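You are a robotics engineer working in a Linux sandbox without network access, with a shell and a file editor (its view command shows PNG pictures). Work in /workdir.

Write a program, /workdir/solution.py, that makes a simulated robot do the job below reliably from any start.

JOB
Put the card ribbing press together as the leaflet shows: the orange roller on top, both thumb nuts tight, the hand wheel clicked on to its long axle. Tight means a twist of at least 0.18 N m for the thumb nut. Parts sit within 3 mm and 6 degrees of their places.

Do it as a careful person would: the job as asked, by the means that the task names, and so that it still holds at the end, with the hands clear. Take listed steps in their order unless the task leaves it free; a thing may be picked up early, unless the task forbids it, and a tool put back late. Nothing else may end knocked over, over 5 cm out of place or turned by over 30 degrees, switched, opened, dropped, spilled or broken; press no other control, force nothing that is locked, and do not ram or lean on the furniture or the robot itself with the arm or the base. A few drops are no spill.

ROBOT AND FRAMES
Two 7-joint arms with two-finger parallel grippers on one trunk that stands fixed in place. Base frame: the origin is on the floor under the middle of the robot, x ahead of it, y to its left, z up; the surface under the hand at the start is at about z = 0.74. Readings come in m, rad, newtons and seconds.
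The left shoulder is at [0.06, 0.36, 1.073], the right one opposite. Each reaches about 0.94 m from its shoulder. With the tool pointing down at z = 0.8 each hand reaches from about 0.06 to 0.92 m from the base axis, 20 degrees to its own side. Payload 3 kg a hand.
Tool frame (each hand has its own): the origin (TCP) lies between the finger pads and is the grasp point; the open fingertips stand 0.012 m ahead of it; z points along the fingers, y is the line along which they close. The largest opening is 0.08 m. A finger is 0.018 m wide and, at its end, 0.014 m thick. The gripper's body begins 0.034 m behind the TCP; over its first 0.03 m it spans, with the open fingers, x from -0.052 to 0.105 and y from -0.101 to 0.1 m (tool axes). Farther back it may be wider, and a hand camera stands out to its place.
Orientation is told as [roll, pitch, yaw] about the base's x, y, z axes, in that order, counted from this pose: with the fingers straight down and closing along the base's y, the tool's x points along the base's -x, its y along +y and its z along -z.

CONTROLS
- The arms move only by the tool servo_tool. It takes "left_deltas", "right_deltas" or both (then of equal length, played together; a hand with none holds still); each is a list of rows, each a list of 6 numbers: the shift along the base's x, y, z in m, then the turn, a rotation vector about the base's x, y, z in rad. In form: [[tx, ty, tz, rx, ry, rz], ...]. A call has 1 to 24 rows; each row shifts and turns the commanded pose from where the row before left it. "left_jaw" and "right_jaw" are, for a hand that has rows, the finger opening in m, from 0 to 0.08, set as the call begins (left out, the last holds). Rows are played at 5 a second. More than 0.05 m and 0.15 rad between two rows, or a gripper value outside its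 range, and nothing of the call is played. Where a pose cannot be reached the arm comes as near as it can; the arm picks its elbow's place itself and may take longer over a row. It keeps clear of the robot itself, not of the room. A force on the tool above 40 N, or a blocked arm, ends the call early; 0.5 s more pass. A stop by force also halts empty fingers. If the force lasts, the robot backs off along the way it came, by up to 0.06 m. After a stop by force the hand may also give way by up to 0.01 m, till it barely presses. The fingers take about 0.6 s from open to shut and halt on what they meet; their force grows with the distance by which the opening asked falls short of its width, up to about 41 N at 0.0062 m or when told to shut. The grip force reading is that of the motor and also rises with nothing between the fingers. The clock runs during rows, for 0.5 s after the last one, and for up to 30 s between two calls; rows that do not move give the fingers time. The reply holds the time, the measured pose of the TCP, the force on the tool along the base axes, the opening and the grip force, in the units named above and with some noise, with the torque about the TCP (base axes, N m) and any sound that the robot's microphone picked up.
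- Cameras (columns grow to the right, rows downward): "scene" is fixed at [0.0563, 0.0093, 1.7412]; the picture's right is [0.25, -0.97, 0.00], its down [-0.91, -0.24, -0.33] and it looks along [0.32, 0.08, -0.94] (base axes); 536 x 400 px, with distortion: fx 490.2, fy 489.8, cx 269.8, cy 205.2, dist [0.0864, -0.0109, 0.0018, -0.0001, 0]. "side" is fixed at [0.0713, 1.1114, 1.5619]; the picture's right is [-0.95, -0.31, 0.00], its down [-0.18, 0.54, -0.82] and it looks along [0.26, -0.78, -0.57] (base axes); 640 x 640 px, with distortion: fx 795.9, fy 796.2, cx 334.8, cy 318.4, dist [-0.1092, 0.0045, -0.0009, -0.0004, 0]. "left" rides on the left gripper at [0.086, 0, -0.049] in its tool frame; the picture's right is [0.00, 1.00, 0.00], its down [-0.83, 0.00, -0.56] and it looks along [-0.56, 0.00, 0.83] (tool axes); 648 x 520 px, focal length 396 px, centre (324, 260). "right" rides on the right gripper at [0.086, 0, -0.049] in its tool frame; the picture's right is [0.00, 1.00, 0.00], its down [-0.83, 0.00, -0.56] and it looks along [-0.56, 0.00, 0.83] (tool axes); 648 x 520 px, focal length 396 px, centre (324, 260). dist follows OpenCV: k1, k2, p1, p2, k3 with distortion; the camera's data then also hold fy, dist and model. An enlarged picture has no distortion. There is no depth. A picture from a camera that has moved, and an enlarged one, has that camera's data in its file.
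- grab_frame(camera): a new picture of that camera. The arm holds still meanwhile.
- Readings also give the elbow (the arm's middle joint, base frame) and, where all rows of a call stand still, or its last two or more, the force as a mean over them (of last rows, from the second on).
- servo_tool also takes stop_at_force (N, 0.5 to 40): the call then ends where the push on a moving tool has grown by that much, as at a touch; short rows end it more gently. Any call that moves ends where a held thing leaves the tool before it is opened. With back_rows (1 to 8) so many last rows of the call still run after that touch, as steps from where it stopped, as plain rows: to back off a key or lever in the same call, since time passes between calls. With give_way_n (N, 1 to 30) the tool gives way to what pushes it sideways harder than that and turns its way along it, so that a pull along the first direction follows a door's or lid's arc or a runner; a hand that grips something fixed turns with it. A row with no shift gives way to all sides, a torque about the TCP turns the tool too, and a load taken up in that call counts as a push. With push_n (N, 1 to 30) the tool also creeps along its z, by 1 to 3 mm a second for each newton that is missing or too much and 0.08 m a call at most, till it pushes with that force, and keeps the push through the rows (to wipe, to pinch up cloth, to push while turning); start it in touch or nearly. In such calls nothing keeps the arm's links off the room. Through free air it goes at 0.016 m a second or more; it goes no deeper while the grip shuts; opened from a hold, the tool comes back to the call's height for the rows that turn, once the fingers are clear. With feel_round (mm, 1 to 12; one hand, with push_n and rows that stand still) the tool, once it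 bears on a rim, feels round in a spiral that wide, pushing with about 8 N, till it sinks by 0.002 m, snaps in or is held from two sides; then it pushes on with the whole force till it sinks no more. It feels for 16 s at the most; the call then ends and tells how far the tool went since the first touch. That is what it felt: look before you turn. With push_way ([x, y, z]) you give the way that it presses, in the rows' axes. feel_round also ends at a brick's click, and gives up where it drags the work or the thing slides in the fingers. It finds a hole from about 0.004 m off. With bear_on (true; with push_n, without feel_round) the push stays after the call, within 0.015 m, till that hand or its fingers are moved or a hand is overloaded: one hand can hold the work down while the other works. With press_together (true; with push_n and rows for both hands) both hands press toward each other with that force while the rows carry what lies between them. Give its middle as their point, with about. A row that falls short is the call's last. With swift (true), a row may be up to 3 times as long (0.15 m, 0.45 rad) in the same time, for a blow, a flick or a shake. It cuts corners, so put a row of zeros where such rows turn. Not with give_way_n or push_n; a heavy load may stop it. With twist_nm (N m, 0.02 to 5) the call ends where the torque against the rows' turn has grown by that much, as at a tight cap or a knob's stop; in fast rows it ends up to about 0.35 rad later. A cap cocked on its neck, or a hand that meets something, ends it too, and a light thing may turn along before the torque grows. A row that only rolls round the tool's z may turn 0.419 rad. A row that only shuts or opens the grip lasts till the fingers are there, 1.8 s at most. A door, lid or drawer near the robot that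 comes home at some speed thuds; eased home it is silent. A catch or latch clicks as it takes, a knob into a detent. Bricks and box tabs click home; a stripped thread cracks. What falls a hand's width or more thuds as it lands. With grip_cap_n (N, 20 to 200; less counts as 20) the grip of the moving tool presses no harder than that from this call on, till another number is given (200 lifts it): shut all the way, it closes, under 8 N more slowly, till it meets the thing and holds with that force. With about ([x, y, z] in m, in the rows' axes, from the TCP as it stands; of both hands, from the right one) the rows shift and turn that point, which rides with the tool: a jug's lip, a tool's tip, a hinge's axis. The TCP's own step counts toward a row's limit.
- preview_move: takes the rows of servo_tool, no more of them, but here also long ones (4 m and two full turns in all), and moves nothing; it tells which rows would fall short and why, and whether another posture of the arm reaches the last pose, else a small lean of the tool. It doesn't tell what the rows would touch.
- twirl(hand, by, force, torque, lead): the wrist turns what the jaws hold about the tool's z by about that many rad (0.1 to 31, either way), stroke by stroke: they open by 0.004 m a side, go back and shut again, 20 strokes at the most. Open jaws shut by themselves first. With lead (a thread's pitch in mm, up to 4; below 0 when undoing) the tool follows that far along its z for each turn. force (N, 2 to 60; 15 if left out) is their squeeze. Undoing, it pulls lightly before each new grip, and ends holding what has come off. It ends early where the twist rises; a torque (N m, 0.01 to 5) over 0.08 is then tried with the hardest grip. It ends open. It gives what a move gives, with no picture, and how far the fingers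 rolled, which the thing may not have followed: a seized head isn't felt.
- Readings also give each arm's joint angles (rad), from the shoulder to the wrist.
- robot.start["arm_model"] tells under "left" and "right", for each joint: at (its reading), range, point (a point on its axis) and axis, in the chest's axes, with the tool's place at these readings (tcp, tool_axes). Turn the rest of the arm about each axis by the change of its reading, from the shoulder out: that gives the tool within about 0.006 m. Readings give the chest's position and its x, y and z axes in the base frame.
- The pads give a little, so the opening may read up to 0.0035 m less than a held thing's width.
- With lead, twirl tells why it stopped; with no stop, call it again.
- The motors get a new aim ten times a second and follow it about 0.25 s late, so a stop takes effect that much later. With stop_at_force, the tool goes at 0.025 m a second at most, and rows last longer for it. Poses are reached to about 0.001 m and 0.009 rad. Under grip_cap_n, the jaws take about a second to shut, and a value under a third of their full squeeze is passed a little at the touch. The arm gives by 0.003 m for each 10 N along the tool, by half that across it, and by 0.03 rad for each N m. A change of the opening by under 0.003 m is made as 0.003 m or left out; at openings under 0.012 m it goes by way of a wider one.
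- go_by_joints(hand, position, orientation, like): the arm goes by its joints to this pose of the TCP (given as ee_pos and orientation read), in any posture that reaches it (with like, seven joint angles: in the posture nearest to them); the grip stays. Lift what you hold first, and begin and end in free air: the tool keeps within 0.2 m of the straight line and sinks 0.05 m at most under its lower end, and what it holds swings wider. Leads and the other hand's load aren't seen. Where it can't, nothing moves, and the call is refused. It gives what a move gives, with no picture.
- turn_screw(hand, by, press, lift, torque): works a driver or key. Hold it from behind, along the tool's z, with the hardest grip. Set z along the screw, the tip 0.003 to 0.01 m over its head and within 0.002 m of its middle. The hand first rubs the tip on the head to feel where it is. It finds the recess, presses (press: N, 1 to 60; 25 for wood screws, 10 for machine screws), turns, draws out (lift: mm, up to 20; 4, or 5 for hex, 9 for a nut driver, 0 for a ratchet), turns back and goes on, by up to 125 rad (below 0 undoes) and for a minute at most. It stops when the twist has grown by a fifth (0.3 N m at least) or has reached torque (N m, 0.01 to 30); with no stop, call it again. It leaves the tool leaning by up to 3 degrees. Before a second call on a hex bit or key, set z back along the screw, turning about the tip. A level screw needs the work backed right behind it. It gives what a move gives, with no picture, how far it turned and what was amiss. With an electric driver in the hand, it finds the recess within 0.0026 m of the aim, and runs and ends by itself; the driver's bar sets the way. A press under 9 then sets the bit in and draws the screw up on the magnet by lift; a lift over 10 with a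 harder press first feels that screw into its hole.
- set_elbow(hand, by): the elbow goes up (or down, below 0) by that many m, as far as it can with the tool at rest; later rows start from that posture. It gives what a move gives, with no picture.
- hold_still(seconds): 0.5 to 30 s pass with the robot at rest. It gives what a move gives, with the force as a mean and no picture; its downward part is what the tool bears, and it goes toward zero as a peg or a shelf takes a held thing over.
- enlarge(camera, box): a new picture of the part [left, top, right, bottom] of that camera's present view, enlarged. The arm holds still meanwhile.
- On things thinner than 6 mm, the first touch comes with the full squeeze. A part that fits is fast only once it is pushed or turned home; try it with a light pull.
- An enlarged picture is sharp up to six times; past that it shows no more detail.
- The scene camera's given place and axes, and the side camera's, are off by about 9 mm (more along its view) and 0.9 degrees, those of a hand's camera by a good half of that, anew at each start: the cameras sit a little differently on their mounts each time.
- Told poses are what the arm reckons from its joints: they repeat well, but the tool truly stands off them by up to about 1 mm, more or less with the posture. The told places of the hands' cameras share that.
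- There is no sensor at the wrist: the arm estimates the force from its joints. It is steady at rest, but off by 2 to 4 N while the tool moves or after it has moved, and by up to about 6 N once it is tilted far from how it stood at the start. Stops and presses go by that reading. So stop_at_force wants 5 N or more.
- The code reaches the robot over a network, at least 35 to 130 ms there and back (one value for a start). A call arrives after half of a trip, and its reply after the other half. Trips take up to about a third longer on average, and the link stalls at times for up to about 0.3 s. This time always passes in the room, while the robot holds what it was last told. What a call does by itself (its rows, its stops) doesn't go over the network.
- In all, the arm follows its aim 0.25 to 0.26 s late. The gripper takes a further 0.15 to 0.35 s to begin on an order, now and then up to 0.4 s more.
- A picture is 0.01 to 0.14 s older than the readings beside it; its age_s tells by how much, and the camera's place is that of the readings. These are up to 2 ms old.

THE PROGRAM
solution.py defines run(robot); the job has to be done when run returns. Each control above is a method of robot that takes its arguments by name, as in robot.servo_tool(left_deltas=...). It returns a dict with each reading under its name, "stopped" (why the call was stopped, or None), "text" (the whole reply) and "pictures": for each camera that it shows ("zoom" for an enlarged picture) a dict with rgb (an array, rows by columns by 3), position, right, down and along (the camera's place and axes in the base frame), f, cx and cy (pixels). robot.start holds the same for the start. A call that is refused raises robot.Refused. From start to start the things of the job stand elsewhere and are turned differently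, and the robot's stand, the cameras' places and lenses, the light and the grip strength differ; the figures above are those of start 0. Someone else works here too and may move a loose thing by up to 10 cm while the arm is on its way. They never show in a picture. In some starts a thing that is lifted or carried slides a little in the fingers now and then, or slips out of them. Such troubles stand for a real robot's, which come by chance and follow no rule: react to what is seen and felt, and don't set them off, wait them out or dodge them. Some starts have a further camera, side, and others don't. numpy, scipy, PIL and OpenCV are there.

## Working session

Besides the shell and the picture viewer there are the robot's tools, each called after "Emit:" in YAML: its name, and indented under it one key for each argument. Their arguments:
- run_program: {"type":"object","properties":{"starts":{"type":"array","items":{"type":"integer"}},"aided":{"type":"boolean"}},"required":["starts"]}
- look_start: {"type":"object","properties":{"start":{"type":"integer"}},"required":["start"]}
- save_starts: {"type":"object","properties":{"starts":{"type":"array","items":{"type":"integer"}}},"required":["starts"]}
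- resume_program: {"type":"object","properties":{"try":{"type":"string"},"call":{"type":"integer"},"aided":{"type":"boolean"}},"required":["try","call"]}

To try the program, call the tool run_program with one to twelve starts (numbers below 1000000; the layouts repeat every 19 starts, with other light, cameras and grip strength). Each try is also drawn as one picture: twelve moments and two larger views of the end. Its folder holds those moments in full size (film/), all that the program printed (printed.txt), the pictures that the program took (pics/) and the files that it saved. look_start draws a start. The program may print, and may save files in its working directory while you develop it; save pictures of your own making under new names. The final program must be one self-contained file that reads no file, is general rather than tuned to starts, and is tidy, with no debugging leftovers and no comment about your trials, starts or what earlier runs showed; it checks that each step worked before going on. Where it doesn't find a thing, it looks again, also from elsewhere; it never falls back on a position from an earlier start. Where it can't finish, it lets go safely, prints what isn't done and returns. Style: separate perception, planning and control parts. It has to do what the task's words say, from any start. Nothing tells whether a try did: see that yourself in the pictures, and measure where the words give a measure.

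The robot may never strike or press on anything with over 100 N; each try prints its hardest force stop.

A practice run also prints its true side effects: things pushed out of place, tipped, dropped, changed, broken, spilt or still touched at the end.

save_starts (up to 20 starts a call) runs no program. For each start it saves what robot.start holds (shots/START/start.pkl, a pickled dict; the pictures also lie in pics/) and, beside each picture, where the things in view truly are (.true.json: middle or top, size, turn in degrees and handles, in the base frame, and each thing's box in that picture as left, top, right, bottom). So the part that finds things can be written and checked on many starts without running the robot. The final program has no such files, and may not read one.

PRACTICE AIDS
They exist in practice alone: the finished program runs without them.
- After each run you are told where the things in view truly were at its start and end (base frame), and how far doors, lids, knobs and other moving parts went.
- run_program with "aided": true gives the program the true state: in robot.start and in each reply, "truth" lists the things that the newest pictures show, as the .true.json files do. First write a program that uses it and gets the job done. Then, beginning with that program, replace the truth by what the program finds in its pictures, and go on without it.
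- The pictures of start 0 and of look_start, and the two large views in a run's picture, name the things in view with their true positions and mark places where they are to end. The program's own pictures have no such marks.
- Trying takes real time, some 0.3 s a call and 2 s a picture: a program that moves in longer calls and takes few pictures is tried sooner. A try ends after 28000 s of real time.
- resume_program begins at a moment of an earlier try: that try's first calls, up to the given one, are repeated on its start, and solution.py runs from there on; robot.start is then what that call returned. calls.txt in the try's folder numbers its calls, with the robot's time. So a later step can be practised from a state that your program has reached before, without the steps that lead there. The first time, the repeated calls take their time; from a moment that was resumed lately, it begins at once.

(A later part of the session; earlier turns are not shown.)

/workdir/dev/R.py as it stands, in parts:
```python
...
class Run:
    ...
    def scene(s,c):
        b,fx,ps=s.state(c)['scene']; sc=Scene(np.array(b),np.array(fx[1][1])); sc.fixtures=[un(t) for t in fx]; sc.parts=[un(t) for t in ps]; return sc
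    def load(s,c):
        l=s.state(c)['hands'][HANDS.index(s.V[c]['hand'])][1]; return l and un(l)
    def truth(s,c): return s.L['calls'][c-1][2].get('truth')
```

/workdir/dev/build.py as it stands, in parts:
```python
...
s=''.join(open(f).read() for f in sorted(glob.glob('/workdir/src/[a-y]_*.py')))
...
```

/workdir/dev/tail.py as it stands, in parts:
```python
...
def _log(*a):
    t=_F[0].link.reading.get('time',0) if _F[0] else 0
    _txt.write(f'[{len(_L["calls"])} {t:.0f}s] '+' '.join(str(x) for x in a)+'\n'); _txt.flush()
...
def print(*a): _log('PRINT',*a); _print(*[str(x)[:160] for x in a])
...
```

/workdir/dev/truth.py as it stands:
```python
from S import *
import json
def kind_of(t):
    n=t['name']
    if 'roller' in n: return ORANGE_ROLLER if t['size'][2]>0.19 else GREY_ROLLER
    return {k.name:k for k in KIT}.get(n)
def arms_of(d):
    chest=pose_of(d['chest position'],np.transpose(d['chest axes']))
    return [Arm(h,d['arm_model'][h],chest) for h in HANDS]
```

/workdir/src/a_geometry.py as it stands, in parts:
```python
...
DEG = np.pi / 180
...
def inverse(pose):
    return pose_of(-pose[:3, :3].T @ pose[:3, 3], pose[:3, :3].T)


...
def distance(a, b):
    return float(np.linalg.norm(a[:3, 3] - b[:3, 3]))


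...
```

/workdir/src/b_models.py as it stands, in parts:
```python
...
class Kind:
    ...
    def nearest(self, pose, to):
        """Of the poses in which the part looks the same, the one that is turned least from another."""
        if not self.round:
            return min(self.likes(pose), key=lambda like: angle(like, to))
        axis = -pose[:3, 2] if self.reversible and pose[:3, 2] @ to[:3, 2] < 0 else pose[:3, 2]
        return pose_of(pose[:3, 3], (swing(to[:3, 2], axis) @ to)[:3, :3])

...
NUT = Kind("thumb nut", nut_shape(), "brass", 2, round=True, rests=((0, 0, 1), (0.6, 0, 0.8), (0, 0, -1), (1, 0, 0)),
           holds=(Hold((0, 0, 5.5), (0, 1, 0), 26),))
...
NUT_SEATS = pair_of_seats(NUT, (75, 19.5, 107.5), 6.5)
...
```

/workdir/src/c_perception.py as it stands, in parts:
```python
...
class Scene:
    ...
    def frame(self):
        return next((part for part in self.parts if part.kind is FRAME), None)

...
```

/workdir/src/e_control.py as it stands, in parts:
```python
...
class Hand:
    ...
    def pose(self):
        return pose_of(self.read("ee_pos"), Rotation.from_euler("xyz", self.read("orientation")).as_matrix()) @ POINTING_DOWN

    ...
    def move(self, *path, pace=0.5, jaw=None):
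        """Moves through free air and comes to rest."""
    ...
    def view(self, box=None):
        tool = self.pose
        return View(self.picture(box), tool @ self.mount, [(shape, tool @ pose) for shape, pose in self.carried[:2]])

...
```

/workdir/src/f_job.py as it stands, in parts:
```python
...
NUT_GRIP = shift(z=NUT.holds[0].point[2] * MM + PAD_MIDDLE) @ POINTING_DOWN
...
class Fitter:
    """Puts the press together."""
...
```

```bash
cd /workdir && sed -n 330,640p src/c_perception.py
```

```text
    return {name: mask & free for name, mask in masks.items()}


def find_panel(kind, colour, views, height, xs, ys, yaws):
    """Finds a large flat thing of one colour by trying its outline on a grid of places."""
    shape = kind.shape
    rim = shape.points[::max(1, len(shape.points) // 70)]
    along = shape.tangents[::max(1, len(shape.points) // 70)]
    inward = (shape.low + shape.high) / 2 - rim
    inward = 0.012 * unit(inward - along * np.sum(inward * along, axis=1, keepdims=True))
    places = np.array(list(itertools.product(xs, ys, [height])))
    layers = [(view, cv2.blur(np.float32(colour_masks(view)[colour]), (5, 5)), ~view.silhouette(view.blockers, 16))
              for view in views]
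    guesses = []
    for yaw in yaws:
        scores = np.zeros(len(places))
        for view, mask, free in layers:
            inner, outer = (view.project(places[:, None] + apply(turn(z=yaw), rim + s * inward)) for s in (1, -1))
            usable = view.shows(inner) & view.shows(outer) & sample(free, outer)
            scores += np.sum(usable * (sample(mask, inner) - sample(mask, outer) - 0.2), axis=1)
        guesses.append((scores.max(), shift(*places[scores.argmax()]) @ turn(z=yaw)))
    pose = max(guesses, key=lambda guess: guess[0])[1]
    return fit(shape, pose, views, 0.014, slack=(0.05, 0.05, 0.002, 1e-5, 1e-5, 0.1))


def find_board(views):
    return find_panel(BOARD, "dark", views, TABLE_HEIGHT + BOARD_THICKNESS + MAT_THICKNESS,
                      np.arange(0.3, 0.8, 0.012), np.arange(-0.3, 0.3, 0.012), np.arange(-20, 21, 2) * DEG)


def find_leaflet(views, board):
    x, y, z = board[:3, 3]
    return find_panel(LEAFLET, "white", views, z - BOARD_THICKNESS, x + np.arange(0.1, 0.4, 0.01),
                      y + np.arange(-0.35, 0.35, 0.012), np.arange(-30, 31, 3) * DEG)


# ---------- Telling the parts apart

def blobs(view, mask, scene):
    """The patches of the mask that lie on the table and could be a part, nearest the board first."""
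    grid = view.on_level(np.stack(np.meshgrid(*map(np.arange, view.size)), axis=-1), scene.floor + 0.01)
    mask = cv2.morphologyEx(np.uint8(mask & scene.on_table(grid)), cv2.MORPH_CLOSE, np.ones((3, 3), np.uint8))
    mask = cv2.morphologyEx(mask, cv2.MORPH_OPEN, np.ones((3, 3), np.uint8))
    count, labels, stats, centres = cv2.connectedComponentsWithStats(mask)
    found = []
    for k in range(1, count):
        middle = view.on_level(centres[k], scene.floor)
        area = stats[k, cv2.CC_STAT_AREA] / view.scale_at(middle) ** 2
        if area > 1.5e-4:
            found.append((max(scene.beyond_board(middle), 0) - area, area, labels == k))
    return [blob[1:] for blob in sorted(found, key=lambda blob: blob[0])]


def carry_over(mask, wide, close):
    """A mask of the wide view as it lies in an enlarged part of that view."""
    zoom = close.focal / wide.focal
    warp = np.c_[np.eye(2) * zoom, close.centre - zoom * wide.centre]
    return cv2.warpAffine(np.float32(mask), warp, tuple(map(int, close.size))) > 0.5


def long_axle_evidence(pose, view):
    stub = fit(AXLE_STUB, pose, [view], MM, slack=(1e-5,) * 6)
    return (stub.match - 0.4) * min(stub.edges, 20)


def bore_evidence(pose, view):
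    """Above zero if the wheel's face has a dark middle, below if it is plain, zero if it does not show."""
    bore, face = (apply(pose, lathe([(radius, -11) for radius in radii], sides=16)) for radii in ((1, 2.5, 4), (7.5, 9)))
    facing = unit(view.eye - bore[0]) @ pose[:3, 2] < -0.12
    if not (facing and view.shows(view.project(face)).all() and view.unblocked(face, view.blockers).all()):
        return 0.0
    bore, face = (sample(view.image, view.project(points)).sum(axis=1) for points in (bore, face))
    return 0.89 - np.percentile(bore, 15) / np.median(face)


def right_way_round(kind, pose, view):
    """The pose of a part that looks much the same from both ends, turned end for end if the view says so."""
    if kind is ORANGE_ROLLER:
        return max((pose, pose @ turn(x=np.pi)), key=lambda way: long_axle_evidence(way, view))
    if kind is WHEEL:
        return max((pose, pose @ shift(z=-2.7 * MM) @ turn(x=np.pi)), key=lambda way: bore_evidence(way, view))
    return pose


def identify(kinds, view, mask, region, scene, others):
    """Which of the kinds the region shows, and its fit."""
    spot = view.on_level(np.argwhere(region).mean(axis=0)[::-1], scene.floor + 0.015)
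    results = []
    for leaning in (False, True):
        for kind in kinds:
            on_table = scene.beyond_board(spot) > (-0.7 * kind.shape.radius if leaning else 0)
            floors = [scene.floor - BOARD_THICKNESS * on_table] + scene.ledges(view.eye, spot)
            results += [(kind, search(kind, view, mask, region, floor, leaning, others)) for floor in floors]
        kind, found = max(results, key=lambda result: result[1].match)
        if found.match > 0.75:
            break
    found.pose = right_way_round(kind, found.pose, view)
    return kind, found


def find_parts(wide, enlarge, scene):
    """Adds to the scene those of its missing parts that a wide view shows, and gives the doubtful finds.

    enlarge(pixels) gives a close view of a piece of the wide one.
    """
    masks, doubtful = colour_masks(wide), []
    for colour in ("teal", "orange", "white", "brass"):
        dismissed = np.zeros_like(masks[colour])
        while any(kind.colour == colour for kind in scene.missing()):
            bodies = [part.body for part in scene.parts]
            mask = masks[colour] & ~wide.silhouette([part.body for part in scene.parts if part.kind.colour == colour], 2)
            patches = blobs(wide, mask & ~dismissed, scene)
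            if not patches:
                break
            area, patch = patches[0]
            kinds = [kind for kind in KIT if kind in scene.missing() and kind.colour == colour
                     and 0.25 * kind.least_area < area < 4 * kind.most_area]
            if kinds:
                pixels = np.argwhere(patch)[:, ::-1]
                middle = pixels.mean(axis=0)
                has_axles = GREY_ROLLER in kinds or ORANGE_ROLLER in kinds
                close = enlarge(middle + (pixels - middle) * (1.7 if has_axles else 1))
                region = cv2.morphologyEx(np.uint8(patch), cv2.MORPH_CLOSE, np.ones((15, 15), np.uint8))
                kind, found = identify(kinds, close, carry_over(mask, wide, close), carry_over(region, wide, close),
                                       scene, [body for body in bodies if close.silhouette([body]).any()])
                match = found.match * scene.on_table(found.pose[:3, 3])
                if match > (FAIR_MATCH if kind is FRAME else GOOD_MATCH):
                    scene.parts.append(Thing(kind, found.pose))
                    continue
                if match > FAIR_MATCH:
                    doubtful.append((match, Thing(kind, found.pose)))
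            dismissed |= patch
    return doubtful


# ---------- Keeping track of known things

def shortlist(shape, pose, guesses, step, view, others=()):
    """The few of many guesses, step apart round the pose, that suit the picture's edges best."""
    index = visible_edges(shape, pose, view, others)
    if len(index) == 0:
        return []
    index = index[::len(index) // 80 + 1]
    zoom = min(1.0, 2 / (step * view.scale_at(apply(pose, shape.points[index].mean(axis=0)))))
    maps = edge_maps(cv2.resize(view.image, None, fx=zoom, fy=zoom, interpolation=cv2.INTER_AREA))
    scores = []
    for some in np.array_split(guesses, len(guesses) // 2000 + 1):
        a, b = (view.project(points @ some[:, :3, :3].transpose(0, 2, 1) + some[:, None, :3, 3])
                for points in (shape.points[index], shape.points[index] + MM * shape.tangents[index]))
        bins = np.round(np.arctan2((a - b)[..., 0], (b - a)[..., 1]) * DIRECTIONS / (2 * np.pi)).astype(int) % DIRECTIONS
        at = np.clip((a + 0.5) * zoom, 0, np.array(maps.shape[:0:-1]) - 1).astype(int)
        scores.append(np.where(view.shows(a), maps[bins, at[..., 1], at[..., 0]], 0.25).mean(axis=1))
    best = []
    for guess in guesses[np.argsort(-np.concatenate(scores))[:300]]:
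        if len(best) < 6 and all(distance(guess, other) + shape.radius * angle(guess, other) > 2.5 * step for other in best):
            best.append(guess)
    return best


def find_again(part, view, scene):
    """Finds a loose part near where it was last seen."""
    kind, others = part.kind, scene.around(part)
    mask = colour_masks(view)[kind.colour]
    found = try_guess(kind, part.pose, view, mask, others) if kind.colour == "brass" else fit_lying(kind, part.pose, view, others)
    near = np.zeros(mask.shape, np.uint8)
    cv2.circle(near, tuple(map(int, view.project(part.position))), int(0.012 * view.scale_at(part.position)), 1, -1)
    if near.any() and (found.match < 0.7 or kind.colour == "brass"):
        found = best_fit([found, identify([kind], view, mask, near > 0, scene, others)[1]])
    found.pose = right_way_round(kind, found.pose, view)
    return found


def find_in_hand(load, view, tool):
    """Finds a held part, which may have slid or swung between the pads."""
    def fit_from(pose):
        return fit(load.kind.shape, pose, [view], 2.5 * MM, (), (0.002, 0.0005, 0.002, 0.01, 0.05, 0.01), tool)

    found = fit_from(tool @ load.pose)
    for reach, step in ((12 * MM, 2 * MM), (7 * MM, MM)):
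        if found.match < 0.85:
            slides = nudges(either_way(reach, step), 0, either_way(reach, step), 0, either_way(44 * reach, 22 * step), 0)
            guesses = shortlist(load.kind.shape, found.pose, tool @ slides @ inverse(tool) @ found.pose, step, view)
            slid = best_fit(fit_from(fit_from(guess).pose) for guess in guesses)
            if slid.match > found.match + 0.05 and slid.edges > 0.6 * found.edges:
                found = slid
    return found


def find_frame(scene, views, reach):
    """Finds the frame, with all that is built in, within reach of where it was last seen."""
    def fit_from(pose):
        others = [(part.kind.shape, pose @ part.seat.pose) for part in scene.built_in] + [part.body for part in scene.loose()]
        return fit(FRAME.shape, pose, views, 4 * MM, others, (0.005, 0.005, 0.001, 0.003, 0.003, 0.05))

    frame = scene.frame
    found = fit_from(frame.pose)
    if found.match < 0.5:
        step = max(reach / 22, 2.5 * MM)
        guesses = frame.pose @ nudges(*[either_way(reach, step)] * 2, 0, 0, 0, either_way(6 * reach, 12 * step))
        moved = best_fit(fit_from(guess) for view in views
                         for guess in shortlist(FRAME.shape, frame.pose, guesses, step, view, scene.around(frame)))
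        if moved.match > found.match + 0.08 and moved.edges > 50:
            return moved
    return found


def find_in_seat(part, seat, view, scene):
    """Finds a part in its seat, or on the way into it."""
    shape, frame, others = part.kind.shape, scene.frame.pose, scene.around(part)
    place = frame @ seat.pose

    def fit_from(pose):
        return fit(shape, pose, [view], 3 * MM, others, (0.003, 0.003, 0.0003, 0.02, 0.02, 0.03),
                   swing(UP, unit(view.eye - place[:3, 3])))

    found = fit_from(place)
    stuck = best_fit(fit_from(frame @ shift(*gap * seat.way_out) @ seat.pose)
                     for gap in np.arange(4 * MM, seat.depth + 4 * MM, 4 * MM) if found.match < 0.8)
    return stuck if stuck.match > found.match + 0.1 else found


def find_on_stud(place, view):
    """Finds a nut anywhere on the stud over its place."""
    return best_fit(fit(NUT.shape, raised(place, gap * MM), [view], 2 * MM, (), (0.7 * MM, 0.7 * MM, 3 * MM, 0.02, 0.02, 0.02))
                    for gap in range(0, 8, 2))


# ---------- What is known of the table

class Scene:
    """The things on the table, as last seen. A part that is being carried is not among them."""

    def __init__(self, board, leaflet):
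        self.board, self.leaflet = board, leaflet
        self.floor = board[2, 3]
        self.fixtures = [Thing(BOARD, board), Thing(LEAFLET_SPACE, leaflet)]
        self.parts = []

    @property
    def frame(self):
        return next((part for part in self.parts if part.kind is FRAME), None)

    @property
    def built_in(self):
        return [part for part in self.parts if part.seat]

    def beyond_board(self, point):
        return (np.abs(apply(inverse(self.board), point)[:2]) - BOARD_HALF).max()

    def on_table(self, points):
        """Which points lie over the open table, where a part could be."""
        local, by_leaflet = apply(inverse(self.board), points), apply(inverse(self.leaflet), points)
        return ((local[..., 0] > -0.207) & (local[..., 0] < 0.42) & (np.abs(local[..., 1]) < 0.62)
                & ((by_leaflet[..., 0] < -0.005) | (np.abs(by_leaflet[..., 1]) > 0.22)))

    def ledges(self, eye, spot):
        """The height, if any, at which a part that shows from the eye toward this spot would lie on the press."""
        points = spot + np.outer(np.arange(0.11, 0.005, -0.002), (eye - spot) / (eye[2] - spot[2])) - 0.015 * UP
        inside = np.zeros(len(points), bool)
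        for part in self.parts:
            if part.seat or part.kind is FRAME:
                inside |= part.kind.shape.gap(apply(inverse(part.pose), points)) < 0
        return points[inside, 2][:1].tolist()

    def loose(self, kind=None):
        return [part for part in self.parts if kind in (None, part.kind) and part.kind is not FRAME and not part.seat]

    def with_filled(self, seats):
        """The scene as it will be with these seats filled too."""
        later = copy.copy(self)
        later.parts = self.parts + [Thing(seat.kind, self.frame.pose @ seat.pose, seat) for seat in seats]
        return later

    def occupant(self, seat):
        return next((part for part in self.parts if part.seat is seat), None)

    def missing(self):
        return [kind for kind in KIT for _ in range(kind.count - sum(part.kind is kind for part in self.parts))]

    def fill_up(self, doubtful):
        """Takes the best of the doubtful finds for the parts that are still missing."""
        for _, thing in sorted(doubtful, key=lambda find: -find[0]):
            if thing.kind in self.missing() and all(distance(thing.pose, part.pose) > 0.02 for part in self.parts):
                self.parts.append(thing)

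    def around(self, thing):
        """The bodies of the other parts that could hide some of this one."""
        return [part.body for part in self.parts if part is not thing
                and distance(part.pose, thing.pose) < part.kind.shape.radius + thing.kind.shape.radius + 0.05]

    def move_frame(self, pose):
        self.frame.pose = pose
        for part in self.built_in:
            part.pose = pose @ part.seat.pose

    def note_seated(self, seats):
        """Counts as built in the loose parts that lie in one of these seats."""
        for seat in seats:
            place = self.frame.pose @ seat.pose
            for part in self.loose(seat.kind):
                if not self.occupant(seat) and distance(part.pose, place) < 4 * MM and part.kind.turned(part.pose, place) < 6 * DEG:
                    part.seat, part.pose = seat, place

    def note_cradles(self):
        """The rollers and the wheel come in cradles, which stay where they are."""
        self.fixtures += [Thing(CRADLES[part.kind], part.kind.likes(part.pose)[0])
                          for part in self.parts if part.kind in CRADLES]
```

```bash
cd /workdir && cat dev/tail.py dev/build.py dev/ed.py dev/R.py dev/calls.py dev/x3.py; ls runs shots
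```

```text
# ---- dev tail
import pickle as _pk, sys as _sys, time as _tm, traceback as _tb, base64 as _b64
np.set_printoptions(suppress=True,linewidth=200,precision=2)
_L=dict(calls=[],views=[],states=[]); _txt=open('dev.txt','w'); _F=[None]
_SEATS=LOWER_BLOCK_SEATS+GREY_ROLLER_SEATS+PLATFORM_SEATS+UPPER_BLOCK_SEATS+ORANGE_ROLLER_SEATS+PLATE_SEATS+NUT_SEATS+WHEEL_SEATS
_KINDS=list(KIT)+[BOARD,LEAFLET_SPACE,ROLLER_CRADLE,WHEEL_CRADLE]
def _log(*a):
    t=_F[0].link.reading.get('time',0) if _F[0] else 0
    _txt.write(f'[{len(_L["calls"])} {t:.0f}s] '+' '.join(str(x) for x in a)+'\n'); _txt.flush()
_print=print
def print(*a): _log('PRINT',*a); _print(*[str(x)[:160] for x in a])
def _th(t): return (_KINDS.index(t.kind),t.pose.tolist(),_SEATS.index(t.seat) if t.seat else None)
def _un(t): return Thing(_KINDS[t[0]],np.array(t[1]),None if t[2] is None else _SEATS[t[2]])
def _state(f):
    s=f.scene
    return dict(call=len(_L['calls']),model=_L['model'],hands=[(h.mount.tolist(),h.load and _th(h.load),h.load and grips_of(h.load.kind).index(h.grip)) for h in f.hands.values()],
        scene=s and (s.board.tolist(),[_th(t) for t in s.fixtures],[_th(t) for t in s.parts]))
def _restore(f,st):
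    for h,(m,l,g) in zip(f.hands.values(),st['hands']):
        h.mount=np.array(m); h.load=l and _un(l); h.grip=l and grips_of(h.load.kind)[g]
    b,fx,ps=st['scene']; f.scene=Scene(np.array(b),np.array(fx[1][1])); f.scene.fixtures=[_un(t) for t in fx]; f.scene.parts=[_un(t) for t in ps]
_call=Link.__call__
def _call2(self,control,**a):
    _L['states'].append(_state(_F[0]))
    r=_call(self,control,**a)
    _L['calls'].append((control,a,{k:v for k,v in r.items() if k!='pictures'},[{k:v for k,v in p.items() if k!='rgb'} for p in (r.get('pictures') or {}).values()]))
    _x={k:v for k,v in r.items() if v!='' and not k.startswith(('left','right','chest','text','truth','pictures','time','stopped'))}
    if _x: _log('  extra',_x)
    if r.get('stopped'): _log('  stopped:',r['stopped'][:200])
    return r
Link.__call__=_call2
_view=Hand.view
def _view2(self,box=None):
    v=_view(self,box); v.call=len(_L['calls']); v.truth=_L['calls'][-1][2].get('truth')
    _L['views'].append(dict(call=v.call,hand=self.name,tool=self.pose,pose=v.pose,opening=self.opening)); return v
Hand.view=_view2
def _wrap(owner,name,show):
    f=getattr(owner,name) if not isinstance(owner,dict) else owner[name]
    def g(*a,**k):
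        t=_tm.process_time(); r=f(*a,**k); m=show(r,_sys._getframe(1).f_code.co_name,*a,**k)
        if m: _log(name,m,f'({_tm.process_time()-t:.0f}s)' if _tm.process_time()-t>3 else '')
        return r
    owner.__setitem__(name,g) if isinstance(owner,dict) else setattr(owner,name,g)
def _err(kind,pose,view):
    T=[t for t in getattr(view,'truth',None) or [] if t['name'].split()[-1]==kind.name.split()[-1]]
    if not T: return ''
    mid=apply(pose,(kind.shape.low+kind.shape.high)/2); t=min(T,key=lambda t:np.linalg.norm(mid-t['centre']))
    return f"err {np.round((mid-t['centre'])*1000,1)} t{tilt(pose)/DEG:.0f}/{t['tilt']}"
def _draw(view,shape,pose,others):
    if not hasattr(view,'call'): return
    if not hasattr(view,'drawn'): view.drawn=view.rgb[:,:,::-1].copy(); view.n=0
    col=[(0,0,255),(255,0,255),(0,255,0),(255,0,0)][view.n%4]; view.n+=1
    for p in view.project(apply(pose,shape.points[visible_edges(shape,pose,view,others)])): cv2.circle(view.drawn,(int(p[0]*16),int(p[1]*16)),14,col,-1,cv2.LINE_AA,4)
    cv2.imwrite(f'o{view.call:03d}.jpg',view.drawn[::-1,::-1])
def _fit_line(kind,r,pose,view,others=()):
    _draw(view,kind.shape,r.pose,others)
    return f"{kind.name.split()[-1]} m={r.match:.2f} n={r.edges} d={distance(pose,r.pose)*1000:.1f}/{kind.turned(r.pose,pose)/DEG:.1f} {_err(kind,r.pose,view)}"
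_G=globals()
_wrap(_G,'fit',lambda r,w,shape,pose,views,*a,**k:w=='reach_for' and _fit_line([x for x in KIT if x.shape is shape][0],r,pose,views[-1]))
_wrap(_G,'fit_mount',lambda r,*a:f'{r.match:.2f}'); _wrap(_G,'find_board',lambda r,*a:f'{r.match:.2f} {r.pose[:3,3]}')
_wrap(_G,'identify',lambda r,w,kinds,close,*a,**k:w=='find_parts' and (_draw(close,r[0].shape,r[1].pose,()),f"{r[0].name} m={r[1].match:.2f} at {np.round(r[1].pose[:3,3]*1000)} tilt {tilt(r[1].pose)/DEG:.0f} {_err(r[0],r[1].pose,close)}")[1])
_wrap(_G,'find_again',lambda r,w,p,v,s:_fit_line(p.kind,r,p.pose,v))
_wrap(_G,'find_in_hand',lambda r,w,p,v,t:_fit_line(p.kind,r,t@p.pose,v))
_wrap(_G,'find_frame',lambda r,w,s,v,reach:_fit_line(FRAME,r,s.frame.pose,v[-1],s.around(s.frame)))
_wrap(_G,'find_in_seat',lambda r,w,p,seat,v,s:_fit_line(p.kind,r,s.frame.pose@seat.pose,v,s.around(p)))
_wrap(_G,'find_on_stud',lambda r,w,p,v:_fit_line(NUT,r,p,v)+f' gap {(r.pose-p)[2,3]*1000:.1f}')
_showtr=lambda t,*a,**k:'NONE' if not np.isfinite(t.cost) else f"{t.part.kind.name} {t.cost:.1f} {t.arm.name} hold {t.grip.hold.point} gc {t.grip.cost:.1f} tilt {180-tilt(t.source@t.grip.tool)/DEG:.0f} "+('' if t.target is None else f"{180-tilt(t.target@t.grip.tool)/DEG:.0f} slide {t.slide*1000:.0f} {'' if t.seat else 'STOPOVER'}")
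_wrap(_G,'plan_transfer',_showtr); _wrap(_G,'plan_brace',lambda t,w,*a:w=='brace' and _showtr(t))
_wrap(Hand,'feel',lambda r,w,h,*p,**k:f"{w} short {r*1000:.1f} F {h.read('wrist_force')}")
_wrap(Hand,'set_jaw',lambda r,w,h,o:f"{h.name} {h.opening*1000:.1f} {h.read('grasp_force')}N" if o==0 else None)
_init=Fitter.__init__
def _init2(self,robot):
    if _RESUME: robot.start['arm_model']=_RESUME['model']
    _L['model']=robot.start['arm_model']; _init(self,robot); _F[0]=self
    if _RESUME: _restore(self,_RESUME)
Fitter.__init__=_init2
_run=run
def run(robot):
    if _RESUME and 'left_ee_pos' not in robot.start: robot.start.update(robot.hold_still(seconds=0.5))
    try: (_EXPERIMENT or _run)(robot)
    except Exception: _log(_tb.format_exc()); _print(_tb.format_exc()[-600:])
    finally: _log('END'); _pk.dump(_L,open('log.pkl','wb'))
_EXPERIMENT=None
"""build.py [final] | [resume RUN CALL] [extra.py]"""
import glob,sys,pickle
a=sys.argv[1:]
s=''.join(open(f).read() for f in sorted(glob.glob('/workdir/src/[a-y]_*.py')))
if a[:1]!=['final']:
    s+=open('/workdir/dev/tail.py').read()
    st=None
    if a[:1]==['resume']:
        st=[x for x in pickle.load(open(f'/workdir/runs/{a[1]}/log.pkl','rb'))['states'] if x['call']==int(a[2])][-1]; a=a[3:]
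    s+=f'_RESUME={st!r}\n'
    for f in a: s+=open(f).read() if f.endswith('.py') else f+'\n'
compile(s,'solution.py','exec'); open('/workdir/solution.py','w').write(s)
def sub(p,pairs):
    p='/workdir/'+p; s=open(p).read()
    for a,b in pairs:
        assert s.count(a)==1,(p,a,s.count(a))
        s=s.replace(a,b)
    open(p,'w').write(s)
def between(p,a,b,new):
    p='/workdir/'+p; s=open(p).read(); i=s.index(a); j=s.index(b,i+1) if b else len(s); open(p,'w').write(s[:i]+new+s[j:])
from truth import *
SEATS=LOWER_BLOCK_SEATS+GREY_ROLLER_SEATS+PLATFORM_SEATS+UPPER_BLOCK_SEATS+ORANGE_ROLLER_SEATS+PLATE_SEATS+NUT_SEATS+WHEEL_SEATS
KINDS=list(KIT)+[BOARD,LEAFLET_SPACE,ROLLER_CRADLE,WHEEL_CRADLE]
def un(t): return Thing(KINDS[t[0]],np.array(t[1]),None if t[2] is None else SEATS[t[2]])
class Run:
    def __init__(s,name):
        s.name=name; s.L=pickle.load(open(f'/workdir/runs/{name}/log.pkl','rb')); s.V={v['call']:v for v in s.L['views']}
        fs=[f for f in sorted(glob.glob(f'/workdir/runs/{name}/pics/*.png'),key=lambda f:int(os.path.basename(f).split('_')[0]))]
        cs=[i+1 for i,c in enumerate(s.L['calls']) if c[3]]; s.files=dict(zip(cs[::-1],fs[::-1]))
        s.arms=[Arm(h,s.L['model'][h],shift(z=1.073)) for h in HANDS]
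    def pic(s,c): return dict(s.L['calls'][c-1][3][0],rgb=cv2.imread(s.files[c])[:,:,::-1].copy())
    def view(s,c):
        v=s.V[c]; return View(s.pic(c),v['pose'],[(FINGER,v['tool']@p) for p in finger_poses(v['opening'])])
    def state(s,c): return [x for x in s.L['states'] if x['call']==c][-1]
    def scene(s,c):
        b,fx,ps=s.state(c)['scene']; sc=Scene(np.array(b),np.array(fx[1][1])); sc.fixtures=[un(t) for t in fx]; sc.parts=[un(t) for t in ps]; return sc
    def load(s,c):
        l=s.state(c)['hands'][HANDS.index(s.V[c]['hand'])][1]; return l and un(l)
    def truth(s,c): return s.L['calls'][c-1][2].get('truth')
import sys; sys.path.insert(0,'/workdir/dev')
from R import *
r=Run(os.path.basename(glob.glob('/workdir/runs/'+sys.argv[1])[0]))
for i in range(int(sys.argv[2]),int(sys.argv[3])+1):
    c=r.L['calls'][i-1]; a=c[1]; h=a.get('hand') or ('left' if 'left_deltas' in a else 'right')
    if h+'_ee_pos' not in c[2]: print(i,c[0]); continue
    d=a.get(h+'_deltas')
    print(i,c[0],h,(len(d),np.sum(d,0).round(3).tolist()) if d else '',{k:v for k,v in a.items() if 'deltas' not in k and k not in('hand','like')},'->',c[2][h+'_ee_pos'],c[2][h+'_orientation'],'q',c[2][h+'_joint angles'],'F',c[2][h+'_wrist_force'],'o',c[2][h+'_opening'],[l[:150] for l in c[2]['text'].split('\n') if not l.startswith(('right','left','chest','time'))] or '')
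def _EXPERIMENT(robot):
    f=Fitter(robot); h=list(f.hands.values())[1]
    def yaw():
        v=h.view(); p=h.pose[:3,3]
        return min([x for x in v.truth if 'nut' in x['name']],key=lambda x:np.linalg.norm(np.subtract(x['centre'],p)))['yaw'],[x['yaw'] for x in v.truth if 'frame' in x['name']]
    def tq(): return float(h.read('ft_torque')[2])
    def roll(a,n=1): h.play([[0,0,0,0,0,-a/n]]*n+[STILL]*2)
    h.move(NUT.nearest(f.scene.frame.pose@min(NUT_SEATS,key=lambda s:distance(f.scene.frame.pose@s.pose,h.pose)).pose,h.pose@inverse(NUT_GRIP))@NUT_GRIP)
    roll(-2.4,6); _log('back',tq()); roll(0.1)
    o=[]
    for k in range(6): h.play([STILL]*2); o.append(tq())
    _log('still',o); o=[]
    for k in range(6): roll(0.02); o.append(tq())
    _log('free',o,yaw())
    for rep in range(3):
        h.set_jaw(0); o=[tq()]
        for k in range(8): roll(0.01); o.append(tq())
        for k in range(6): roll(0.05); o.append(tq())
        _log('shut',h.read('grasp_force'),o,h.read('wrist_force'),yaw())
        h.set_jaw(0.036); a=tq(); roll(0.1); _log('open',a,tq(),yaw())
    for t in (0.2,0.25,0.3):
        h.set_jaw(0); T=h.pose; a=tq()
        s=h.play([[0,0,0,0,0,-0.015]]*20,twist_nm=t); b=tq(); _log('twist',t,angle(T,h.pose),a,b,yaw()); h.set_jaw(0.036); _log('open',tq())
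runs:
002_start0
003_start0
004_start0
005_start0
006_start10
006_start12
006_start13
006_start16
006_start17
006_start3
006_start4
006_start5
006_start7
006_start8
007_start3
008_start3
009_start3
010_start3
011_start19
011_start20
011_start21
011_start24
012_start20

shots:
0
1
10
11
12
13
14
15
16
17
18
2
3
4
5
6
7
8
9
```

```bash
cd /workdir/dev && cat > t_tw.py <<'E'
from R import *
import sys
for n in sorted(glob.glob('/workdir/runs/'+sys.argv[1])):
    if not os.path.exists(n+'/log.pkl'): continue
    L=pickle.load(open(n+'/log.pkl','rb'))
    if not isinstance(L,dict): continue
    print(os.path.basename(n), 'grip', max(max(c[2].get('left_grasp_force',0),c[2].get('right_grasp_force',0)) for c in L['calls']))
    for i,c in enumerate(L['calls']):
        if c[0]=='twirl':
            h=c[1]['hand']; t0=[x[2]['time'] for x in L['calls'][:i] if 'time' in x[2]][-1:]
            print('  ',i+1,{k:v for k,v in c[1].items() if k!='hand'},f"{c[2]['time']-(t0 or [0])[0]:.0f}s",{k:(v if not isinstance(v,str) else v[:110]) for k,v in c[2].items() if v not in('',None) and not k.startswith(('left','right','chest','text','truth','time'))})
E
python t_tw.py '0[01][0189]*'; grep -v "^\[.*find\|extra" ../runs/012_start20/dev.txt | cut -c1-250
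```

```text
008_start3 grip 31.5
   19 {'by': 31, 'lead': 1.0, 'torque': 0.3} 63s {'fingers rolled': 17.802, 'strokes': 7}
   20 {'by': 31, 'lead': 1.0, 'torque': 0.3} 61s {'fingers rolled': 15.708, 'strokes': 6}
   21 {'by': 31, 'lead': 1.0, 'torque': 0.3} 78s {'fingers rolled': 9.687, 'strokes': 9}
   22 {'by': 31, 'lead': 1.0, 'torque': 0.3} 29s {'stopped': 'the twist at the wrist rose to the torque asked for', 'fingers rolled': 3.072, 'strokes': 4}
009_start3 grip 31.6
010_start3 grip 31.5
011_start19 grip 42.6
011_start20 grip 28.6
   276 {'by': 31, 'lead': 1.0, 'torque': 0.3} 64s {'fingers rolled': 17.802, 'strokes': 7}
   279 {'by': 31, 'lead': 1.0, 'torque': 0.3} 61s {'fingers rolled': 15.533, 'strokes': 6}
   282 {'by': 31, 'lead': 1.0, 'torque': 0.3} 63s {'stopped': 'the twist at the wrist rose to the torque asked for', 'fingers rolled': 11.153, 'strokes': 6}
   304 {'by': 31, 'lead': 1.0, 'torque': 0.3} 62s {'fingers rolled': 16.232, 'strokes': 6}
   307 {'by': 31, 'lead': 1.0, 'torque': 0.3} 62s {'fingers rolled': 15.708, 'strokes': 6}
   310 {'by': 31, 'lead': 1.0, 'torque': 0.3} 79s {'fingers rolled': 14.504, 'strokes': 8}
   313 {'by': 31, 'lead': 1.0, 'torque': 0.3} 71s {'fingers rolled': 13.439, 'strokes': 8}
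   316 {'by': 31, 'lead': 1.0, 'torque': 0.3} 67s {'fingers rolled': 11.798, 'strokes': 6}
   319 {'by': 31, 'lead': 1.0, 'torque': 0.3} 54s {'stopped': 'the twist at the wrist rose to the torque asked for', 'fingers rolled': 6.72, 'strokes': 7}
011_start21 grip 39.6
   207 {'by': 31, 'lead': 1.0, 'torque': 0.3} 65s {'fingers rolled': 17.977, 'strokes': 7}
   210 {'by': 31, 'lead': 1.0, 'torque': 0.3} 63s {'fingers rolled': 15.708, 'strokes': 6}
   213 {'by': 31, 'lead': 1.0, 'torque': 0.3} 54s {'stopped': 'the twist at the wrist rose to the torque asked for', 'fingers rolled': 3.403, 'strokes': 7}
   233 {'by': 31, 'lead': 1.0, 'torque': 0.3} 65s {'fingers rolled': 17.802, 'strokes': 7}
   236 {'by': 31, 'lead': 1.0, 'torque': 0.3} 63s {'fingers rolled': 15.708, 'strokes': 6}
   239 {'by': 31, 'lead': 1.0, 'torque': 0.3} 70s {'stopped': 'the twist at the wrist rose to the torque asked for', 'fingers rolled': 6.58, 'strokes': 9}
011_start24 grip 34.9
   266 {'by': 31, 'lead': 1.0, 'torque': 0.3} 64s {'fingers rolled': 18.151, 'strokes': 7}
   269 {'by': 31, 'lead': 1.0, 'torque': 0.3} 61s {'fingers rolled': 15.708, 'strokes': 6}
   272 {'by': 31, 'lead': 1.0, 'torque': 0.3} 38s {'stopped': 'the twist at the wrist rose to the torque asked for', 'fingers rolled': 4.59, 'strokes': 4}
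   295 {'by': 31, 'lead': 1.0, 'torque': 0.3} 64s {'fingers rolled': 17.977, 'strokes': 7}
   298 {'by': 31, 'lead': 1.0, 'torque': 0.3} 61s {'fingers rolled': 15.708, 'strokes': 6}
   301 {'by': 31, 'lead': 1.0, 'torque': 0.3} 26s {'stopped': 'the twist at the wrist rose to the torque asked for', 'fingers rolled': 2.67, 'strokes': 3}
[2 910s] back 0.21
[9 916s] still [0.11, 0.09, 0.09, 0.1, 0.11, 0.1]
[16 924s] free [0.15, 0.14, 0.08, 0.06, 0.0, 0.01] (-31.0, [-6.0])
[17 925s] set_jaw right 24.8 28.0N 
[32 942s] shut 27.8 [-0.03, -0.1, 0.01, -0.04, 0.08, 0.03, 0.21, 0.19, 0.22, 0.3, 0.26, 0.0, 0.22, 0.07, 0.07] [-0.4 -0.4  1.3] (-32.0, [-6.0])
[35 944s] open 0.06 0.0 (-32.0, [-6.0])
[36 946s] set_jaw right 25.2 27.6N 
[51 962s] shut 28.1 [0.0, -0.02, 0.07, -0.09, 0.01, 0.03, -0.05, 0.02, -0.02, 0.17, 0.09, 0.3, 0.21, 0.22, 0.13] [-0.9  0.   2.3] (-33.0, [-6.0])
[54 964s] open 0.07 0.1 (-33.0, [-6.0])
[55 966s] set_jaw right 25.2 27.9N 
[70 982s] shut 27.8 [0.18, 0.16, 0.09, 0.07, 0.23, 0.13, 0.22, 0.04, 0.14, 0.1, -0.03, 0.28, 0.37, 0.26, 0.35] [-1.1  0.6  1.6] (-34.0, [-6.0])
[73 984s] open 0.06 -0.06 (-34.0, [-6.0])
[74 986s] set_jaw right 25.2 28.0N 
[75 987s]   stopped: stopped in row 3 (right hand): the torque grew by the amount asked; the commanded pose is now the measured one
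[76 987s] twist 0.2 0.01624610193243242 0.04 -0.21 (-34.0, [-6.0])
[77 988s] open -0.03
[78 989s] set_jaw right 25.2 27.9N 
[79 994s]   stopped: stopped in row 18 (right hand): the torque grew by the amount asked; the commanded pose is now the measured one
[80 994s] twist 0.25 0.24901798051930202 0.0 0.12 (-34.0, [-6.0])
[81 996s] open 0.11
[82 997s] set_jaw right 24.8 28.5N 
[83 998s]   stopped: stopped in row 3 (right hand): the torque grew by the amount asked; the commanded pose is now the measured one
[84 998s] twist 0.3 0.030999999999996763 0.13 0.14 (-34.0, [-6.0])
[85 999s] open 0.14
[85 999s] END
```

```bash
cd /workdir/runs/011_start20 && ls | grep -v "^o[0-9]" ; cat printed.txt | cut -c1-200; head -5 calls.txt; cd /workdir/dev; python - <<'E'
from R import *
r=Run('011_start20')
c=r.L['calls'][281]; print(c[2]['text'])
c=r.L['calls'][309]; print(c[2]['text'])
t=r.truth(320); print([x for x in t if 'nut' in x['name']])
E
```

```text
calls.txt
dev.txt
film
film.png
log.pkl
pics
printed.txt
solution.py
Setback: the bearing block is not where it was
Setback: stopped in row 5 (left hand): the held thing left the tool; the commanded pose is now the measured one
The press is assembled.
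1 1.4 s servo_tool
2 3.0 s servo_tool
3 5.0 s servo_tool
4 6.7 s servo_tool
5 6.8 s grab_frame
time: 665.6
left_ee_pos: [0.6766, -0.0031, 0.8642]
left_orientation: [0.0, -0.003, -2.766]
left_wrist_force: [0.0, 1.2, 0.8]
left_mean force: [0.02, 1.12, 0.91]
left_ft_torque: [-0.18, 0.04, 0.09]
left_opening: 0.0396
left_grasp_force: 0.1
left_joint angles: [0.15, 0.826, 0.49, 1.477, -0.436, 0.951, -2.002]
left_elbow: [0.333, 0.2791, 1.2338]
right_ee_pos: [0.27, -0.7197, 1.08]
right_orientation: [-0.003, 0.003, -1.007]
right_wrist_force: [-0.6, -0.1, 2.0]
right_mean force: [-0.49, -0.11, 2.03]
right_ft_torque: [-0.02, 0.12, 0.02]
right_opening: 0.0659
right_grasp_force: 0.1
right_joint angles: [-0.766, -0.417, -0.253, 2.464, -0.119, 1.089, 0.063]
right_elbow: [0.006, -0.337, 1.394]
chest position: [0.0002, 0.0001, 1.073]
chest axes: [[1.0, 0.0, 0.0], [0.0, 1.0, 0.0], [0.0, 0.0, 1.0]]
fingers rolled: 11.153
strokes: 6
stopped: the twist at the wrist rose to the torque asked for
time: 906.1
left_ee_pos: [0.2701, 0.7199, 1.081]
left_orientation: [0.0, -0.002, 0.998]
left_wrist_force: [-1.1, 0.6, -0.5]
left_mean force: [-1.28, 0.55, -0.99]
left_ft_torque: [-0.07, -0.14, 0.22]
left_opening: 0.0396
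left_grasp_force: 0.1
left_joint angles: [-0.841, -0.414, -0.185, 2.466, -0.084, 1.082, 0.024]
left_elbow: [0.0129, 0.3312, 1.3948]
right_ee_pos: [0.5217, -0.0264, 0.8652]
right_orientation: [0.002, -0.016, -0.801]
right_wrist_force: [-0.9, -0.4, 1.7]
right_mean force: [-1.18, 0.32, 1.69]
right_ft_torque: [-0.15, 0.02, -0.01]
right_opening: 0.0389
right_grasp_force: 0.0
right_joint angles: [1.011, 0.4, -0.377, 2.149, 0.22, 0.627, 1.283]
right_elbow: [0.1889, -0.2122, 1.3339]
chest position: [0.0002, 0.0001, 1.073]
chest axes: [[1.0, 0.0, 0.0], [0.0, 1.0, 0.0], [0.0, 0.0, 1.0]]
fingers rolled: 14.504
strokes: 8
[{'name': 'thumb nut', 'centre': [0.676, -0.004, 0.855], 'size': [0.026, 0.026, 0.014], 'yaw': 96.0, 'tilt': 0, 'foot_top_z': [0.848, 0.862]}, {'name': 'thumb nut', 'centre': [0.523, -0.028, 0.855], 'size': [0.026, 0.026, 0.014], 'yaw': -34.0, 'tilt': 0, 'foot_top_z': [0.848, 0.862]}]
```

```bash
cd /workdir/dev && cat > x4.py <<'E'
def _EXPERIMENT(robot):
    f=Fitter(robot); h=list(f.hands.values())[1]
    def yaw():
        v=h.view(); p=h.pose[:3,3]
        return min([x for x in v.truth if 'nut' in x['name']],key=lambda x:np.linalg.norm(np.subtract(x['centre'],p)))['yaw']
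    def home(): h.move(NUT.nearest(f.scene.frame.pose@min(NUT_SEATS,key=lambda s:distance(f.scene.frame.pose@s.pose,h.pose)).pose,h.pose@inverse(NUT_GRIP))@NUT_GRIP)
    def tw(**k):
        home(); t=f.link.reading['time']; r=f.link('twirl',hand=h.name,lead=1,**k)
        _log('TW',k,f"{r['time']-t:.0f}s",round(r['fingers rolled']/DEG),r['strokes'],(r['stopped'] or '')[:70],yaw())
    _log('TW',yaw())
    tw(by=6,force=4)
    for F in (4,8,15): tw(by=2,force=F)
    for T in (0.1,0.12,0.15,0.18,0.2,0.22,0.25,0.28,0.3,0.35,0.4,0.5): tw(by=2,torque=T)
    for T in (0.2,0.3,0.4,0.5,1): tw(by=2,torque=T,force=60)
E
cd .. && python dev/build.py resume 011_start20 308 dev/x4.py
```

```text
(no output)
```

Emit:
resume_program:
  try: "011_start20"
  call: 308
  aided: true

```text
start 20: the program ran to its end; ended at 1326 s after 64 calls; force stops 0; side effects: none; picture: runs/013_start20/film.png
truly, at the start (base frame, m): press frame middle [0.6, -0.016, 0.802], turned -6.0 degrees; bearing block middle [0.551, -0.144, 0.763], turned -126.0 degrees; bearing block middle [0.424, 0.124, 0.763], turned -29.0 degrees; bearing block middle [0.397, 0.241, 0.763], turned -76.0 degrees; bearing block middle [0.559, 0.107, 0.763], turned -138.0 degrees; ribbed roller middle [0.466, 0.266, 0.765], turned -1.0 degrees; ribbed roller middle [0.457, -0.283, 0.765], turned 5.0 degrees; feed platform middle [0.625, 0.382, 0.777], turned -27.0 degrees; feed platform middle [0.671, -0.383, 0.777], turned 35.0 degrees; top plate middle [0.426, -0.003, 0.756], turned -91.0 degrees; thumb nut middle [0.409, -0.133, 0.755], turned 95.0 degrees; thumb nut middle [0.592, -0.217, 0.755], turned -44.0 degrees; hand wheel middle [0.541, -0.335, 0.776], turned -91.0 degrees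; black project board middle [0.516, -0.004, 0.751], turned -91.0 degrees; ribbing press leaflet middle [0.852, 0.006, 0.873], turned -100.0 degrees
truly, at the end (base frame, m): press frame middle [0.599, -0.016, 0.802], turned -5.0 degrees; bearing block middle [0.674, -0.023, 0.787], turned 175.0 degrees; bearing block middle [0.525, -0.01, 0.787], turned -5.0 degrees; bearing block middle [0.525, -0.01, 0.817], turned -5.0 degrees; bearing block middle [0.674, -0.023, 0.817], turned 175.0 degrees; ribbed roller middle [0.599, -0.016, 0.792], turned -95.0 degrees; ribbed roller middle [0.59, -0.016, 0.822], turned 85.0 degrees; feed platform middle [0.595, -0.063, 0.791], turned 176.0 degrees; feed platform middle [0.603, 0.031, 0.791], turned 175.0 degrees; top plate middle [0.598, -0.016, 0.84], turned 175.0 degrees; thumb nut middle [0.676, -0.003, 0.855], turned 97.0 degrees; thumb nut middle [0.523, -0.029, 0.855], turned -35.0 degrees; hand wheel middle [0.541, -0.335, 0.776], turned -91.0 degrees; black project board middle [0.516, -0.005, 0.751], turned -91.0 degrees; ribbing press leaflet middle [0.852, 0.006, 0.873], turned -100.0 degrees
```

```bash
cd /workdir && grep -E "TW|heard" runs/013_start20/dev.txt | cut -c1-200
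```

```text
[1 826s] TW -145.0
[4 880s] TW {'by': 6, 'force': 4} 53s 344 7  -30.0
[7 911s] TW {'by': 2, 'force': 4} 30s 114 4  -30.0
[10 955s] TW {'by': 2, 'force': 8} 42s 94 6 it turns too hard, or the strokes slip, at about 0.41 N m -31.0
[13 986s] TW {'by': 2, 'force': 15} 30s 115 4  -32.0
[16 999s] TW {'by': 2, 'torque': 0.1} 12s 1 2 the twist at the wrist rose to the torque asked for -31.0
[19 1012s] TW {'by': 2, 'torque': 0.12} 12s 0 2 the twist at the wrist rose to the torque asked for -32.0
[22 1025s] TW {'by': 2, 'torque': 0.15} 11s 0 2 the twist at the wrist rose to the torque asked for -32.0
[25 1038s] TW {'by': 2, 'torque': 0.18} 11s 1 2 the twist at the wrist rose to the torque asked for -32.0
[28 1050s] TW {'by': 2, 'torque': 0.2} 12s 1 2 the twist at the wrist rose to the torque asked for -32.0
[31 1063s] TW {'by': 2, 'torque': 0.22} 11s 1 2 the twist at the wrist rose to the torque asked for -32.0
[34 1090s] TW {'by': 2, 'torque': 0.25} 26s 115 3  -32.0
[37 1124s] TW {'by': 2, 'torque': 0.28} 32s 115 4  -32.0
[40 1142s] TW {'by': 2, 'torque': 0.3} 17s 115 2  -33.0
[43 1166s] TW {'by': 2, 'torque': 0.35} 23s 115 2  -33.0
[46 1191s] TW {'by': 2, 'torque': 0.4} 23s 115 2  -33.0
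[49 1214s] TW {'by': 2, 'torque': 0.5} 22s 115 2  -33.0
[52 1236s] TW {'by': 2, 'torque': 0.2, 'force': 60} 20s 2 2 the twist at the wrist rose to the torque asked for -33.0
[55 1263s] TW {'by': 2, 'torque': 0.3, 'force': 60} 26s 90 3 the twist at the wrist rose to the torque asked for -34.0
[58 1282s] TW {'by': 2, 'torque': 0.4, 'force': 60} 18s 115 3  -35.0
[61 1309s] TW {'by': 2, 'torque': 0.5, 'force': 60} 26s 115 3  -35.0
[64 1326s] TW {'by': 2, 'torque': 1, 'force': 60} 16s 115 2  -35.0
```

```bash
cd /workdir
grep -E "PRINT|stopped" runs/011_start19/dev.txt | cut -c1-160 | head -8; grep -E "PRINT|stopped" runs/011_start24/dev.txt | cut -c1-160 | tail -9
```

```text
[138 225s] PRINT Setback: the right hand fell short
[140 228s] PRINT Setback: the right hand fell short
[142 230s] PRINT Setback: the right hand fell short
[144 231s] PRINT Setback: the right hand fell short
[146 233s] PRINT Setback: the right hand fell short
[148 234s] PRINT Setback: the right hand fell short
[150 236s] PRINT Setback: the right hand fell short
[150 236s] PRINT Not finished. Still to be fitted: top plate, orange roller, hand wheel, bearing block, thumb nut
[347 917s]   stopped: stopped in row 7 (left hand): the force on the tool changed by as much as was asked; the commanded pose now lies on the row's line, as far
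[359 934s] PRINT The press is assembled.
[362 940s] PRINT Setback: the left hand fell short
[365 943s] PRINT Setback: the left hand fell short
[368 946s] PRINT Setback: the left hand fell short
[371 948s] PRINT Setback: the left hand fell short
[373 950s] PRINT Setback: the left hand fell short
[375 952s] PRINT Setback: the left hand fell short
[377 954s] PRINT Setback: the left hand fell short
```

```bash
cd /workdir/dev; python calls.py 011_start19 136 141 | cut -c1-520; python calls.py 011_start24 359 364 | cut -c1-520
```

```text
136 grab_frame
137 servo_tool right (9, [-0.205, 0.17, -0.045, -0.027, -0.28, -0.287]) {'right_jaw': 0.036000000000000004} -> [0.2841, 0.3503, 0.8453] [-0.005, 0.005, -0.283] q [0.593, 1.311, 1.175, 1.229, -1.171, 1.307, 1.997] F [0.1, -1.2, -0.6] o 0.0359 
138 servo_tool right (3, [-0.008, 0.004, -0.002, 0.006, -0.001, -0.003]) {} -> [0.2842, 0.3502, 0.8453] [-0.005, 0.007, -0.283] q [0.592, 1.311, 1.176, 1.229, -1.171, 1.306, 1.995] F [0.1, -1.1, -0.6] o 0.0359 
139 servo_tool right (7, [0.0, 0.0, 0.06, 0.0, 0.0, 0.0]) {} -> [0.284, 0.3498, 0.8754] [-0.005, 0.007, -0.283] q [0.532, 1.541, 1.555, 1.222, -1.529, 1.569, 2.035] F [0.6, -1.5, -1.2] o 0.0359 
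140 servo_tool right (5, [0.0, 0.0, 0.03, 0.0, 0.0, 0.0]) {} -> [0.2842, 0.3498, 0.8753] [-0.005, 0.007, -0.283] q [0.532, 1.541, 1.555, 1.22, -1.529, 1.569, 2.035] F [0.6, -1.4, -1.1] o 0.0359 
141 servo_tool right (7, [0.0, 0.0, 0.06, 0.0, 0.0, 0.0]) {} -> [0.2841, 0.3498, 0.8753] [-0.005, 0.007, -0.283] q [0.532, 1.541, 1.555, 1.22, -1.529, 1.569, 2.035] F [0.7, -1.6, -1.1] o 0.0359 
359 grab_frame
360 servo_tool left (22, [-0.179, 0.659, 0.194, -0.249, 0.228, 1.144]) {} -> [0.5637, 0.3375, 0.9483] [0.211, -0.48, 0.342] q [1.159, 0.63, -1.161, 1.967, -2.857, -0.574, -2.786] F [0.4, -2.2, 0.6] o 0.0622 
361 servo_tool left (24, [-0.182, 0.237, 0.081, -0.288, 0.154, 0.366]) {} -> [0.5116, 0.4025, 0.9722] [0.138, -0.426, 0.465] q [1.227, 0.454, -1.358, 2.142, -2.876, -0.567, -2.878] F [1.6, -0.8, -0.5] o 0.0622 
362 servo_tool left (16, [-0.112, 0.146, 0.05, -0.178, 0.095, 0.226]) {} -> [0.491, 0.428, 0.9815] [0.106, -0.411, 0.515] q [1.292, 0.396, -1.487, 2.203, -2.876, -0.565, -2.923] F [1.6, -1.0, 1.7] o 0.0622 
363 servo_tool left (11, [-0.221, 0.292, 0.099, -0.339, 0.182, 0.497]) {} -> [0.4887, 0.4385, 0.9829] [0.106, -0.412, 0.532] q [1.276, 0.393, -1.499, 2.204, -2.876, -0.567, -2.934] F [1.3, -1.1, 2.6] o 0.0622 
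364 servo_tool left (24, [-0.184, 0.236, 0.081, -0.305, 0.19, 0.369]) {} -> [0.4711, 0.4571, 0.9904] [0.075, -0.4, 0.574] q [1.349, 0.351, -1.63, 2.246, -2.875, -0.571, -2.974] F [0.7, 0.6, 0.5] o 0.0622 
```

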